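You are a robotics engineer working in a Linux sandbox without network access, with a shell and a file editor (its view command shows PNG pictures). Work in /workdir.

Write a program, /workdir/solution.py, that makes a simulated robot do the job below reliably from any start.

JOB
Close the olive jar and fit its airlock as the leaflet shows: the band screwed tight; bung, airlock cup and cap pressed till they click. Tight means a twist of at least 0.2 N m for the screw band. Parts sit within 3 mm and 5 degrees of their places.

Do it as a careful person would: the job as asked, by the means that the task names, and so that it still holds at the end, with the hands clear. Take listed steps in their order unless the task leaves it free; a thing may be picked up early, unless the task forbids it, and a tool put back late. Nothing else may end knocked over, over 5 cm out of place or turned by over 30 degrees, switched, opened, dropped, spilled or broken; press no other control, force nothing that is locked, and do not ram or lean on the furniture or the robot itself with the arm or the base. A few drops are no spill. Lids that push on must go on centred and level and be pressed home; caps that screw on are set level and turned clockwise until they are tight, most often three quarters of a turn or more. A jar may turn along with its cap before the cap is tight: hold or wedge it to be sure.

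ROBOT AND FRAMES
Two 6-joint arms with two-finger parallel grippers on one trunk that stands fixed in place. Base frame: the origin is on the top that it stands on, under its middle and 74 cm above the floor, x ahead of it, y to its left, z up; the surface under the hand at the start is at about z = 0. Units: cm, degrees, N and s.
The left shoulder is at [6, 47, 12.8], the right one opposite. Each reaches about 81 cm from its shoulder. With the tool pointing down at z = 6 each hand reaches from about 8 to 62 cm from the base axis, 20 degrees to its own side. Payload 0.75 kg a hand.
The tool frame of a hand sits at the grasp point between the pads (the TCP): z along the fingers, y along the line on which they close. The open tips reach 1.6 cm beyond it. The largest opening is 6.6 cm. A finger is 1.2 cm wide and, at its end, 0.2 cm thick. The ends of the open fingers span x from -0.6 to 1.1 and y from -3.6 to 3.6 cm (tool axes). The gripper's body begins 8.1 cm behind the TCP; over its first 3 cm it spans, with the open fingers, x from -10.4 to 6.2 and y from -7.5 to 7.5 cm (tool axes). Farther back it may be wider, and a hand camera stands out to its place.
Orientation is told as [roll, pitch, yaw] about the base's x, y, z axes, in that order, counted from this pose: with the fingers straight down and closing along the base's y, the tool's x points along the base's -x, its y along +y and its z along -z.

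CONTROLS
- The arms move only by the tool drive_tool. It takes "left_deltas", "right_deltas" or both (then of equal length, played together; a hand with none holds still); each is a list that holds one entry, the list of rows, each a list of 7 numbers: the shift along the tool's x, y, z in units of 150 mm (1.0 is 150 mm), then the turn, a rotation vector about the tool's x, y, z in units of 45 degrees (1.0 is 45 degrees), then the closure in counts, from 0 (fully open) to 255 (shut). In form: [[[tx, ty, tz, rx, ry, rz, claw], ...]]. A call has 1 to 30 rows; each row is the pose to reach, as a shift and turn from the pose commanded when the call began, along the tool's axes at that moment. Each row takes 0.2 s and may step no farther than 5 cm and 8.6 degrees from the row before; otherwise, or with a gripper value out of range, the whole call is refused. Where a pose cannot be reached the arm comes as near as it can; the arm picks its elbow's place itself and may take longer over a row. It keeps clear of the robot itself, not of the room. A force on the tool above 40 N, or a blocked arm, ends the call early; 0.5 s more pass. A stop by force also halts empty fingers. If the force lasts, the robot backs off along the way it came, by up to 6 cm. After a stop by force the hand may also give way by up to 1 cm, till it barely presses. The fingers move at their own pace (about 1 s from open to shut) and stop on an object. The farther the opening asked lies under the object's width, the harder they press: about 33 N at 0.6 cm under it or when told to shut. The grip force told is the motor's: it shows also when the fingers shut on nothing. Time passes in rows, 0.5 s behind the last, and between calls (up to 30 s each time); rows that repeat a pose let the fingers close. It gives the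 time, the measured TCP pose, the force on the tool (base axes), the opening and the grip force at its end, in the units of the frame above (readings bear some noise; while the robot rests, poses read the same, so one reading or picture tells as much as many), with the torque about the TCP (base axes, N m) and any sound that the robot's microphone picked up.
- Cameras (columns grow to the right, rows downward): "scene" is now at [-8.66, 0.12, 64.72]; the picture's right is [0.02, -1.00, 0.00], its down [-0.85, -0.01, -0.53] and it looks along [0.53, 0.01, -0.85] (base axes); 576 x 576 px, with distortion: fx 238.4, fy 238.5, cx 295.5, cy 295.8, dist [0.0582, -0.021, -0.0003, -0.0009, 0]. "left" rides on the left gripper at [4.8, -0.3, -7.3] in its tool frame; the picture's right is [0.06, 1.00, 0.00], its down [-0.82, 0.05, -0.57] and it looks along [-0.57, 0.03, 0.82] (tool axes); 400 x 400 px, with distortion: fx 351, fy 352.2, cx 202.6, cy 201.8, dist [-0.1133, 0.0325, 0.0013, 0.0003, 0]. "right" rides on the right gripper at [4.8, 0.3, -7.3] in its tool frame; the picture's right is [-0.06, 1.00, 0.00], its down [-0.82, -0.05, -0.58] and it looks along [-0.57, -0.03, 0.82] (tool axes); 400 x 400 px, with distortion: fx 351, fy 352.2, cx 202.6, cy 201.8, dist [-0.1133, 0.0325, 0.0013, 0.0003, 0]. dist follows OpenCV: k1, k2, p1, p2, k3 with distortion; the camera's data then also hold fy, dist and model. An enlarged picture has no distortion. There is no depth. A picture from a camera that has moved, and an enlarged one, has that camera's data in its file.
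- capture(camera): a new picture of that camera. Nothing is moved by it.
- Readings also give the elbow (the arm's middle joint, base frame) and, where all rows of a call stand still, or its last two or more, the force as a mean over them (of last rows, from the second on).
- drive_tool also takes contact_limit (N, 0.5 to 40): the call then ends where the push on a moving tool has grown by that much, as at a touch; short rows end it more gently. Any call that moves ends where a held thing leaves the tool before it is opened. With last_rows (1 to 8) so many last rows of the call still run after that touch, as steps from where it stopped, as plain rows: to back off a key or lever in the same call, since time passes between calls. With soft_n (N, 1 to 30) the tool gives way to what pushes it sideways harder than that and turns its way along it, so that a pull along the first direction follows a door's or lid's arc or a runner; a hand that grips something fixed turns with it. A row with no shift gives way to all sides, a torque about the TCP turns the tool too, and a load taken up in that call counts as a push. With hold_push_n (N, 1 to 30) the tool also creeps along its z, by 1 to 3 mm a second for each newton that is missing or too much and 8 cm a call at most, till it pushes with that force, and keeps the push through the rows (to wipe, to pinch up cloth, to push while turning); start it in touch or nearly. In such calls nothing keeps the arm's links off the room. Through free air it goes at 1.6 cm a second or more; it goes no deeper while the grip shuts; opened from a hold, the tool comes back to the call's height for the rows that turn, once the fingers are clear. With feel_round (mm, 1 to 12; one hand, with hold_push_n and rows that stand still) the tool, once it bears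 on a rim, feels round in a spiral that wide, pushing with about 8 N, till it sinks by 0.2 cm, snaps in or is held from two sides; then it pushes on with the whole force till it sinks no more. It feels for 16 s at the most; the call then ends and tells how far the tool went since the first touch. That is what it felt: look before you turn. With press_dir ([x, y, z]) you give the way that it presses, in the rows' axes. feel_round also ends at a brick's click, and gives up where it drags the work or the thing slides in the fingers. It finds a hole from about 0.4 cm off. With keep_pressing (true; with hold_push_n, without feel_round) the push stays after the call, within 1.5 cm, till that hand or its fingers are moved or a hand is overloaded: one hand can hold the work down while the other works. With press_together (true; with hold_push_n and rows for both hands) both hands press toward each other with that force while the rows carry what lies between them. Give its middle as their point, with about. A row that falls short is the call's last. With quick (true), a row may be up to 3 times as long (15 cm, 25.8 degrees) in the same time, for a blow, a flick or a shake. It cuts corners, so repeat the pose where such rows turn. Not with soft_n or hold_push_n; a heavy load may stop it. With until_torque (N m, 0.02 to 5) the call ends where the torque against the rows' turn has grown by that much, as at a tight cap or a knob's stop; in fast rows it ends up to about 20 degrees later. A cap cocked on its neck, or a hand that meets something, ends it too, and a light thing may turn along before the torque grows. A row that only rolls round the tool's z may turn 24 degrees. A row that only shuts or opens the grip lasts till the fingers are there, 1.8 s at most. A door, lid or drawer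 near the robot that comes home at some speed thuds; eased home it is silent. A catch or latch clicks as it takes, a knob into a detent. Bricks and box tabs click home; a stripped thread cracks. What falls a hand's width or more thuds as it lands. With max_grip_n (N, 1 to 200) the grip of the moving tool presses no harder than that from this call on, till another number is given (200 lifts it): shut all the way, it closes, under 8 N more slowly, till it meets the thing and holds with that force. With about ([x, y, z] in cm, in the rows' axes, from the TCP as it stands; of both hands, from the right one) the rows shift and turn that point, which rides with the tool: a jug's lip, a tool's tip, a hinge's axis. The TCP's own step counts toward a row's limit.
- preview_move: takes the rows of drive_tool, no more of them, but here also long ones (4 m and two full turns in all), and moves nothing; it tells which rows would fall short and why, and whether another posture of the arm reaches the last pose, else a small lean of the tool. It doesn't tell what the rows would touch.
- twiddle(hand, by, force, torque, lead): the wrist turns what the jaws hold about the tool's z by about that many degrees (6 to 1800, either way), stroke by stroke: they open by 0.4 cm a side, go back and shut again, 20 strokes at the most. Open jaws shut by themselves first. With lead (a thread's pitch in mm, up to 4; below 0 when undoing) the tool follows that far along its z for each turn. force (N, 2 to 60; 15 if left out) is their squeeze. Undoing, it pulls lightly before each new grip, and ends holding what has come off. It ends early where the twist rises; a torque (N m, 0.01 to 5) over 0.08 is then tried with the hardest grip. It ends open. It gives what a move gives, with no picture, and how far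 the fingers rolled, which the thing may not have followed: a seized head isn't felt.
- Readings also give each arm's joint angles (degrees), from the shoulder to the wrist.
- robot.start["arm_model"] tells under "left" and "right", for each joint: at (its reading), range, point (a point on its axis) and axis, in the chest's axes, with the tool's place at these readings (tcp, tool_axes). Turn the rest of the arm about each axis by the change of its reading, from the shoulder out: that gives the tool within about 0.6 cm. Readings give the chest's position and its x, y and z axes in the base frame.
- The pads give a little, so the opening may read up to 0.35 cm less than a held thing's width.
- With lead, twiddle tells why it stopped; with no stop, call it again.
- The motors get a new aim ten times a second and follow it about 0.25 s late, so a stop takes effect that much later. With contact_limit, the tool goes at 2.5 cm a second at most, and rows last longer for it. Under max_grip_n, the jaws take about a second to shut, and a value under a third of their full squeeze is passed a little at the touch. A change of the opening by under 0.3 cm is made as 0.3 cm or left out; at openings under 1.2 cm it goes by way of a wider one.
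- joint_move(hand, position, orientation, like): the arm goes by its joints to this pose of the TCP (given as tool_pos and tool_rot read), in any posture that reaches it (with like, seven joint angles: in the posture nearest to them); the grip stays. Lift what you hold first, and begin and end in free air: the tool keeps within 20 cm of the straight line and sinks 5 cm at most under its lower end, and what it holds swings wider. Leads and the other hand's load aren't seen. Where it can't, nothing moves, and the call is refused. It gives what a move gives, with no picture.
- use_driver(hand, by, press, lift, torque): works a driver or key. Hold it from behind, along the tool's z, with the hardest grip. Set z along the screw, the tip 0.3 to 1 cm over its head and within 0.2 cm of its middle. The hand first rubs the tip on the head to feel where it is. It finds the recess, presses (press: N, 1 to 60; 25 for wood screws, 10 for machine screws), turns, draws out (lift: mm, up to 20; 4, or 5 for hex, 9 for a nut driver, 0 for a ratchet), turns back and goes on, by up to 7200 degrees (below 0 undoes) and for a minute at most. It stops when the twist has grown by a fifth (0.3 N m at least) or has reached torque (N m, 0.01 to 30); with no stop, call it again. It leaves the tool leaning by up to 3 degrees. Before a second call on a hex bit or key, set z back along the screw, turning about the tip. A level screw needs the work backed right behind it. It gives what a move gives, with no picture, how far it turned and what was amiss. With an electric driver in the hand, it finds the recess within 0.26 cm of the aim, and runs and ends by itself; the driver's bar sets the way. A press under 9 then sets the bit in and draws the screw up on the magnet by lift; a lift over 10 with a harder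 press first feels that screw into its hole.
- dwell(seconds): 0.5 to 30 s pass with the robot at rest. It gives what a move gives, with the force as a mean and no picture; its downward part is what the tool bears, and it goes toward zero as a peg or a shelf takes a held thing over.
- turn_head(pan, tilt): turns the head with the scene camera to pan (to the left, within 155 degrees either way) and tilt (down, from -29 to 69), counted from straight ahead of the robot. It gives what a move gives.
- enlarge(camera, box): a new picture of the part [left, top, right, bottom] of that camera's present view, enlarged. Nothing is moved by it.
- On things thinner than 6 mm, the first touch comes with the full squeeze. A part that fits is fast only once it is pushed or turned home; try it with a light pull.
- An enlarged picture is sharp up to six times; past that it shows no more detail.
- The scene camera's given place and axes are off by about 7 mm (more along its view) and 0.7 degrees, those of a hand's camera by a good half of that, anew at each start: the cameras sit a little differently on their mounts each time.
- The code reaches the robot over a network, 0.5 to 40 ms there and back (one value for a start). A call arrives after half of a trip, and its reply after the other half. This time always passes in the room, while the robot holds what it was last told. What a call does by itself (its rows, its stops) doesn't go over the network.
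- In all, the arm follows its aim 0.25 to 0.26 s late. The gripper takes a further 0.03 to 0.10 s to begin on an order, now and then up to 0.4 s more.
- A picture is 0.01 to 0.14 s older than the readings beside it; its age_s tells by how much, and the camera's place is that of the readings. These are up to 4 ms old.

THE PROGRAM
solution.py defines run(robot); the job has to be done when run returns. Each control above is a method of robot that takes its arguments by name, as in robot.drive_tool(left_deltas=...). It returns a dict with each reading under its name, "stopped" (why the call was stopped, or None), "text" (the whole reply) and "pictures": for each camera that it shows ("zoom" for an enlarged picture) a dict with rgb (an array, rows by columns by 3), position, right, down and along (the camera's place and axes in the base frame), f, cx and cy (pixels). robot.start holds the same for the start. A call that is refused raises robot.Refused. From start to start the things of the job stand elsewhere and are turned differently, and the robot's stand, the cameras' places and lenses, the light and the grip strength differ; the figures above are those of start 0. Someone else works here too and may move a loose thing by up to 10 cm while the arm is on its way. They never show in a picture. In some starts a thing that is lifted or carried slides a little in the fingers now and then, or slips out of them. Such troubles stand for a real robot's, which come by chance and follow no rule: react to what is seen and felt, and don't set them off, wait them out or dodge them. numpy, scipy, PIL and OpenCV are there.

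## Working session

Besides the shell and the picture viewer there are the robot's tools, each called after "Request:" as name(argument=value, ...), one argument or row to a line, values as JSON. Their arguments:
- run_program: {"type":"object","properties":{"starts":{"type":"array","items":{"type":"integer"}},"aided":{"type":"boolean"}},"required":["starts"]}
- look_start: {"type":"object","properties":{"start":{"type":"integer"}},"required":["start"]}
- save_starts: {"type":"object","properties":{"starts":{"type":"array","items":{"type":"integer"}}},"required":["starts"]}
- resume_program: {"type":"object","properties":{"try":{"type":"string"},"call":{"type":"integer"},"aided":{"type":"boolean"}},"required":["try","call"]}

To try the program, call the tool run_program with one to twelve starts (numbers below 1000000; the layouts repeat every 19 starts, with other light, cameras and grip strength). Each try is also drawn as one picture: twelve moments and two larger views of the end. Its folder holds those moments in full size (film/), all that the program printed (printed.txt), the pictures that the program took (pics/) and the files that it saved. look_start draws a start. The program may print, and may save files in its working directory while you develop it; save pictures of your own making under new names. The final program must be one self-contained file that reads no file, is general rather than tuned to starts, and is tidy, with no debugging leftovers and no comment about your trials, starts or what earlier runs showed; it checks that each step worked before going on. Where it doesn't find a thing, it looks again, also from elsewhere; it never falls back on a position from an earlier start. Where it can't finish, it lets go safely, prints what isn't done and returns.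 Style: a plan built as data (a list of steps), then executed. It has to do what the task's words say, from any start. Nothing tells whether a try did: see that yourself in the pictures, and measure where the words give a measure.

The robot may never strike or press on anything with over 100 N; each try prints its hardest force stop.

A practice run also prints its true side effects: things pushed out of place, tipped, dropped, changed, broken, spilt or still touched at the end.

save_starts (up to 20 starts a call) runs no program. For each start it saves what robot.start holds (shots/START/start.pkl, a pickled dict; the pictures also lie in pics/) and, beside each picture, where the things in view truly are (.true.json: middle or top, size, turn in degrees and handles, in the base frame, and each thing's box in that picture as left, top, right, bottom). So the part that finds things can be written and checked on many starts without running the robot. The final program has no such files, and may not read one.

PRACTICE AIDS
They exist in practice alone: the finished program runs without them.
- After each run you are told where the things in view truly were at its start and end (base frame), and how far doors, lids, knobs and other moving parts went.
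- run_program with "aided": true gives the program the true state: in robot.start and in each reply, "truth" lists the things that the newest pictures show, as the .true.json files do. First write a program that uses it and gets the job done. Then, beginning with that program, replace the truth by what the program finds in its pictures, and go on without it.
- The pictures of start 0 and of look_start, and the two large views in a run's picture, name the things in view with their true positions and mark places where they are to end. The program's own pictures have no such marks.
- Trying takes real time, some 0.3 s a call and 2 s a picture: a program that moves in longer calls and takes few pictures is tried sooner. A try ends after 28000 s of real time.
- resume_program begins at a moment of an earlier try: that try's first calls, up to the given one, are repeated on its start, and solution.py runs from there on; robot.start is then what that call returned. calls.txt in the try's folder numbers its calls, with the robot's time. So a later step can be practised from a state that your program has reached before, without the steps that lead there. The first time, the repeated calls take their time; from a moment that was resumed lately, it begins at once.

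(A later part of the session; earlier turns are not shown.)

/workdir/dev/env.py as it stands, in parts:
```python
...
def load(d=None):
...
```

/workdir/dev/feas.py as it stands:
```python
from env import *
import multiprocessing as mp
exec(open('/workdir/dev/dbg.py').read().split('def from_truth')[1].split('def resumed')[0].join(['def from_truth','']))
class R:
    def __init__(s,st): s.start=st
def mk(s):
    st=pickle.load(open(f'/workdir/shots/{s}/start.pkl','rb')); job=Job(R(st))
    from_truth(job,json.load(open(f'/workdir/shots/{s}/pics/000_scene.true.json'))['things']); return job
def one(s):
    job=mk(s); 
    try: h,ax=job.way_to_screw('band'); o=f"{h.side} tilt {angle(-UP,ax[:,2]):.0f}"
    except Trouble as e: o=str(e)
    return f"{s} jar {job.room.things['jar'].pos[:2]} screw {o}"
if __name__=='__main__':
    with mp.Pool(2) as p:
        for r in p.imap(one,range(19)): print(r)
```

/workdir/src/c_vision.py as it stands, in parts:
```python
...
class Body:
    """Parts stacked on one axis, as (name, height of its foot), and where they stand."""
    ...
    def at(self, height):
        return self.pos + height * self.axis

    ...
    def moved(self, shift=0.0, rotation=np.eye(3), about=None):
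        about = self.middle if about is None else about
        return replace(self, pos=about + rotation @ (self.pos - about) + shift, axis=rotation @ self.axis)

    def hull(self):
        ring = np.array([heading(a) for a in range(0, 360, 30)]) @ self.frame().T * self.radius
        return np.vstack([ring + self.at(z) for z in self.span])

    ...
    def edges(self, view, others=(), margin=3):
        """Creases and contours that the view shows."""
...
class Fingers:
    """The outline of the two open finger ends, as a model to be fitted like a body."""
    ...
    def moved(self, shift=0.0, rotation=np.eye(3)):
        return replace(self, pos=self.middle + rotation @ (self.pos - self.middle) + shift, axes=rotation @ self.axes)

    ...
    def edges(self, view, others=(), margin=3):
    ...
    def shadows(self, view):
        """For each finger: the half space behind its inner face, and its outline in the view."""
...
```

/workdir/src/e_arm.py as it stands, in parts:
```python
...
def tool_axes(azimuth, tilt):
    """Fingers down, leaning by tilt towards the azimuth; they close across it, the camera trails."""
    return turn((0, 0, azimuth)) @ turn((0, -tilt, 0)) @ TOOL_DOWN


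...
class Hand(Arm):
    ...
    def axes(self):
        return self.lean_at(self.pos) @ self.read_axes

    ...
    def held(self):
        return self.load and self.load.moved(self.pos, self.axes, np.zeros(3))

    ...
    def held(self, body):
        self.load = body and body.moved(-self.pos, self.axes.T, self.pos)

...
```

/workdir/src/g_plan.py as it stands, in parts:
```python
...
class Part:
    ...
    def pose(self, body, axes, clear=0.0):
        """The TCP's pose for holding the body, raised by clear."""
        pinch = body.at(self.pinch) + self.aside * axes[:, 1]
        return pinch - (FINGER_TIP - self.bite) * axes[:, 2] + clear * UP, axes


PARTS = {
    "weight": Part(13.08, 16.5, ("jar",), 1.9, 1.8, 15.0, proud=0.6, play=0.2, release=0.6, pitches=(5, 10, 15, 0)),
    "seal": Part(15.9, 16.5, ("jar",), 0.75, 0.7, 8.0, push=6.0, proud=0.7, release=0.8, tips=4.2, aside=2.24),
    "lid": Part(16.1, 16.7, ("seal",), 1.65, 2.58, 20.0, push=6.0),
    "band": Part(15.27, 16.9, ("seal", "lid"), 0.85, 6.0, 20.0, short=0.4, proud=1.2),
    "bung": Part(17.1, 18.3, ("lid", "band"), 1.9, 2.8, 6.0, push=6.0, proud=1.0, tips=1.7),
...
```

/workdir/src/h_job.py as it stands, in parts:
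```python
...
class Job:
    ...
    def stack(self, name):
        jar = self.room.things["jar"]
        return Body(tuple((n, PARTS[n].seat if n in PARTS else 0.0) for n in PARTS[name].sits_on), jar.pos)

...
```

```bash
cd /workdir/dev; cat > t19.py <<'EOF'
from feas import *
job=mk(8); h=job.hands[0]; tops=dict(weight=16.5,seal=16.5,lid=16.7,band=18.3,bung=18.3,cup=19.7,float=24.9,cap=24.9)
for n,part in PARTS.items():
    pitch=part.pitches[0]; axes=tool_axes(0,pitch); st=job.stack(n); b=Body(((n,0.),),np.zeros(3)); p,_=part.pose(b,axes); load=b.moved(-p,axes.T,p)
    res=[]
    for z in (7,9,11,13):
      for x in (-5,-3,-2,-1,0,1,2):
        for y in (0,3,-3):
            pos=st.at(tops[n])-axes@(x,y,z); held=load.moved(pos,axes,np.zeros(3))
            if held.hull()[:,2].min()<tops[n]+2.0: continue
            v=copy(h.camera); v.eye=pos+axes@h.camera.eye; v.axes=axes@h.camera.axes; v.fingers=Fingers(pos,axes,part.width).shadows(v); sh=[]
            for e in ((0,0),(1.5,0),(-1.5,0),(0,1.5),(0,-1.5)):
                s2=st.moved(np.array([*e,0.])); vv=copy(v); vv.fingers=[]
                sh.append(len(s2.edges(v,[held]).points)/len(s2.edges(vv,margin=-2000).points))
            res.append((round(np.mean(sh)+min(sh),2),(x,y,z),round(min(sh),2)))
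    print(n,*[max(r for r in res if r[1][2]==z) for z in(7,9,11,13) if any(r[1][2]==z for r in res)],'|',[r[2] for r in res if r[1] in((0,0,9),(0,0,11),(0,3,11),(0,-3,11),(-1,3,11))])
EOF
python3 t19.py | sed 's/np.float64//g'
```

```text
weight ((1.27), (1, 3, 7), 0.58) ((1.33), (1, 3, 9), 0.62) ((1.36), (1, 3, 11), 0.63) ((1.35), (0, -3, 13), 0.61) | [0.19, 0.46, 0.36, 0.55, 0.59]
seal ((1.68), (0, 3, 7), 0.77) ((1.89), (0, 3, 9), 0.93) ((1.84), (-1, 3, 11), 0.87) ((2.0), (-1, 3, 13), 1.0) | [0.69, 0.87, 0.67, 0.86, 0.61]
lid ((1.14), (1, -3, 7), 0.53) ((1.15), (1, 3, 9), 0.51) ((1.2), (1, 3, 11), 0.54) ((1.25), (1, 3, 13), 0.58) | [0.0, 0.19, 0.18, 0.4, 0.46]
band ((1.31), (-5, 0, 7), 0.61) ((1.24), (-5, 0, 9), 0.51) ((1.07), (-5, 0, 11), 0.42) ((1.1), (1, 3, 13), 0.51) | [0.17, 0.22, 0.23, 0.29, 0.34]
bung ((1.62), (0, -3, 7), 0.77) ((1.69), (0, 3, 9), 0.8) ((1.74), (-1, -3, 11), 0.83) ((1.81), (-1, 3, 13), 0.86) | [0.73, 0.77, 0.76, 0.78, 0.75]
cup ((0.65), (2, 3, 7), 0.26) ((1.49), (0, 3, 9), 0.68) ((1.74), (-1, 3, 11), 0.84) ((1.86), (-3, -3, 13), 0.89) | [0.62, 0.84, 0.56, 0.64, 0.52]
float ((1.54), (0, -3, 7), 0.71) ((1.61), (0, 3, 9), 0.75) ((1.63), (0, 3, 11), 0.77) ((1.65), (-1, -3, 13), 0.77) | [0.39, 0.68, 0.54, 0.77, 0.76]
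cap ((1.47), (1, 3, 7), 0.71) ((1.49), (0, -3, 9), 0.69) ((1.56), (0, -3, 11), 0.74) ((1.62), (0, 3, 13), 0.76) | [0.38, 0.56, 0.6, 0.7, 0.74]
```

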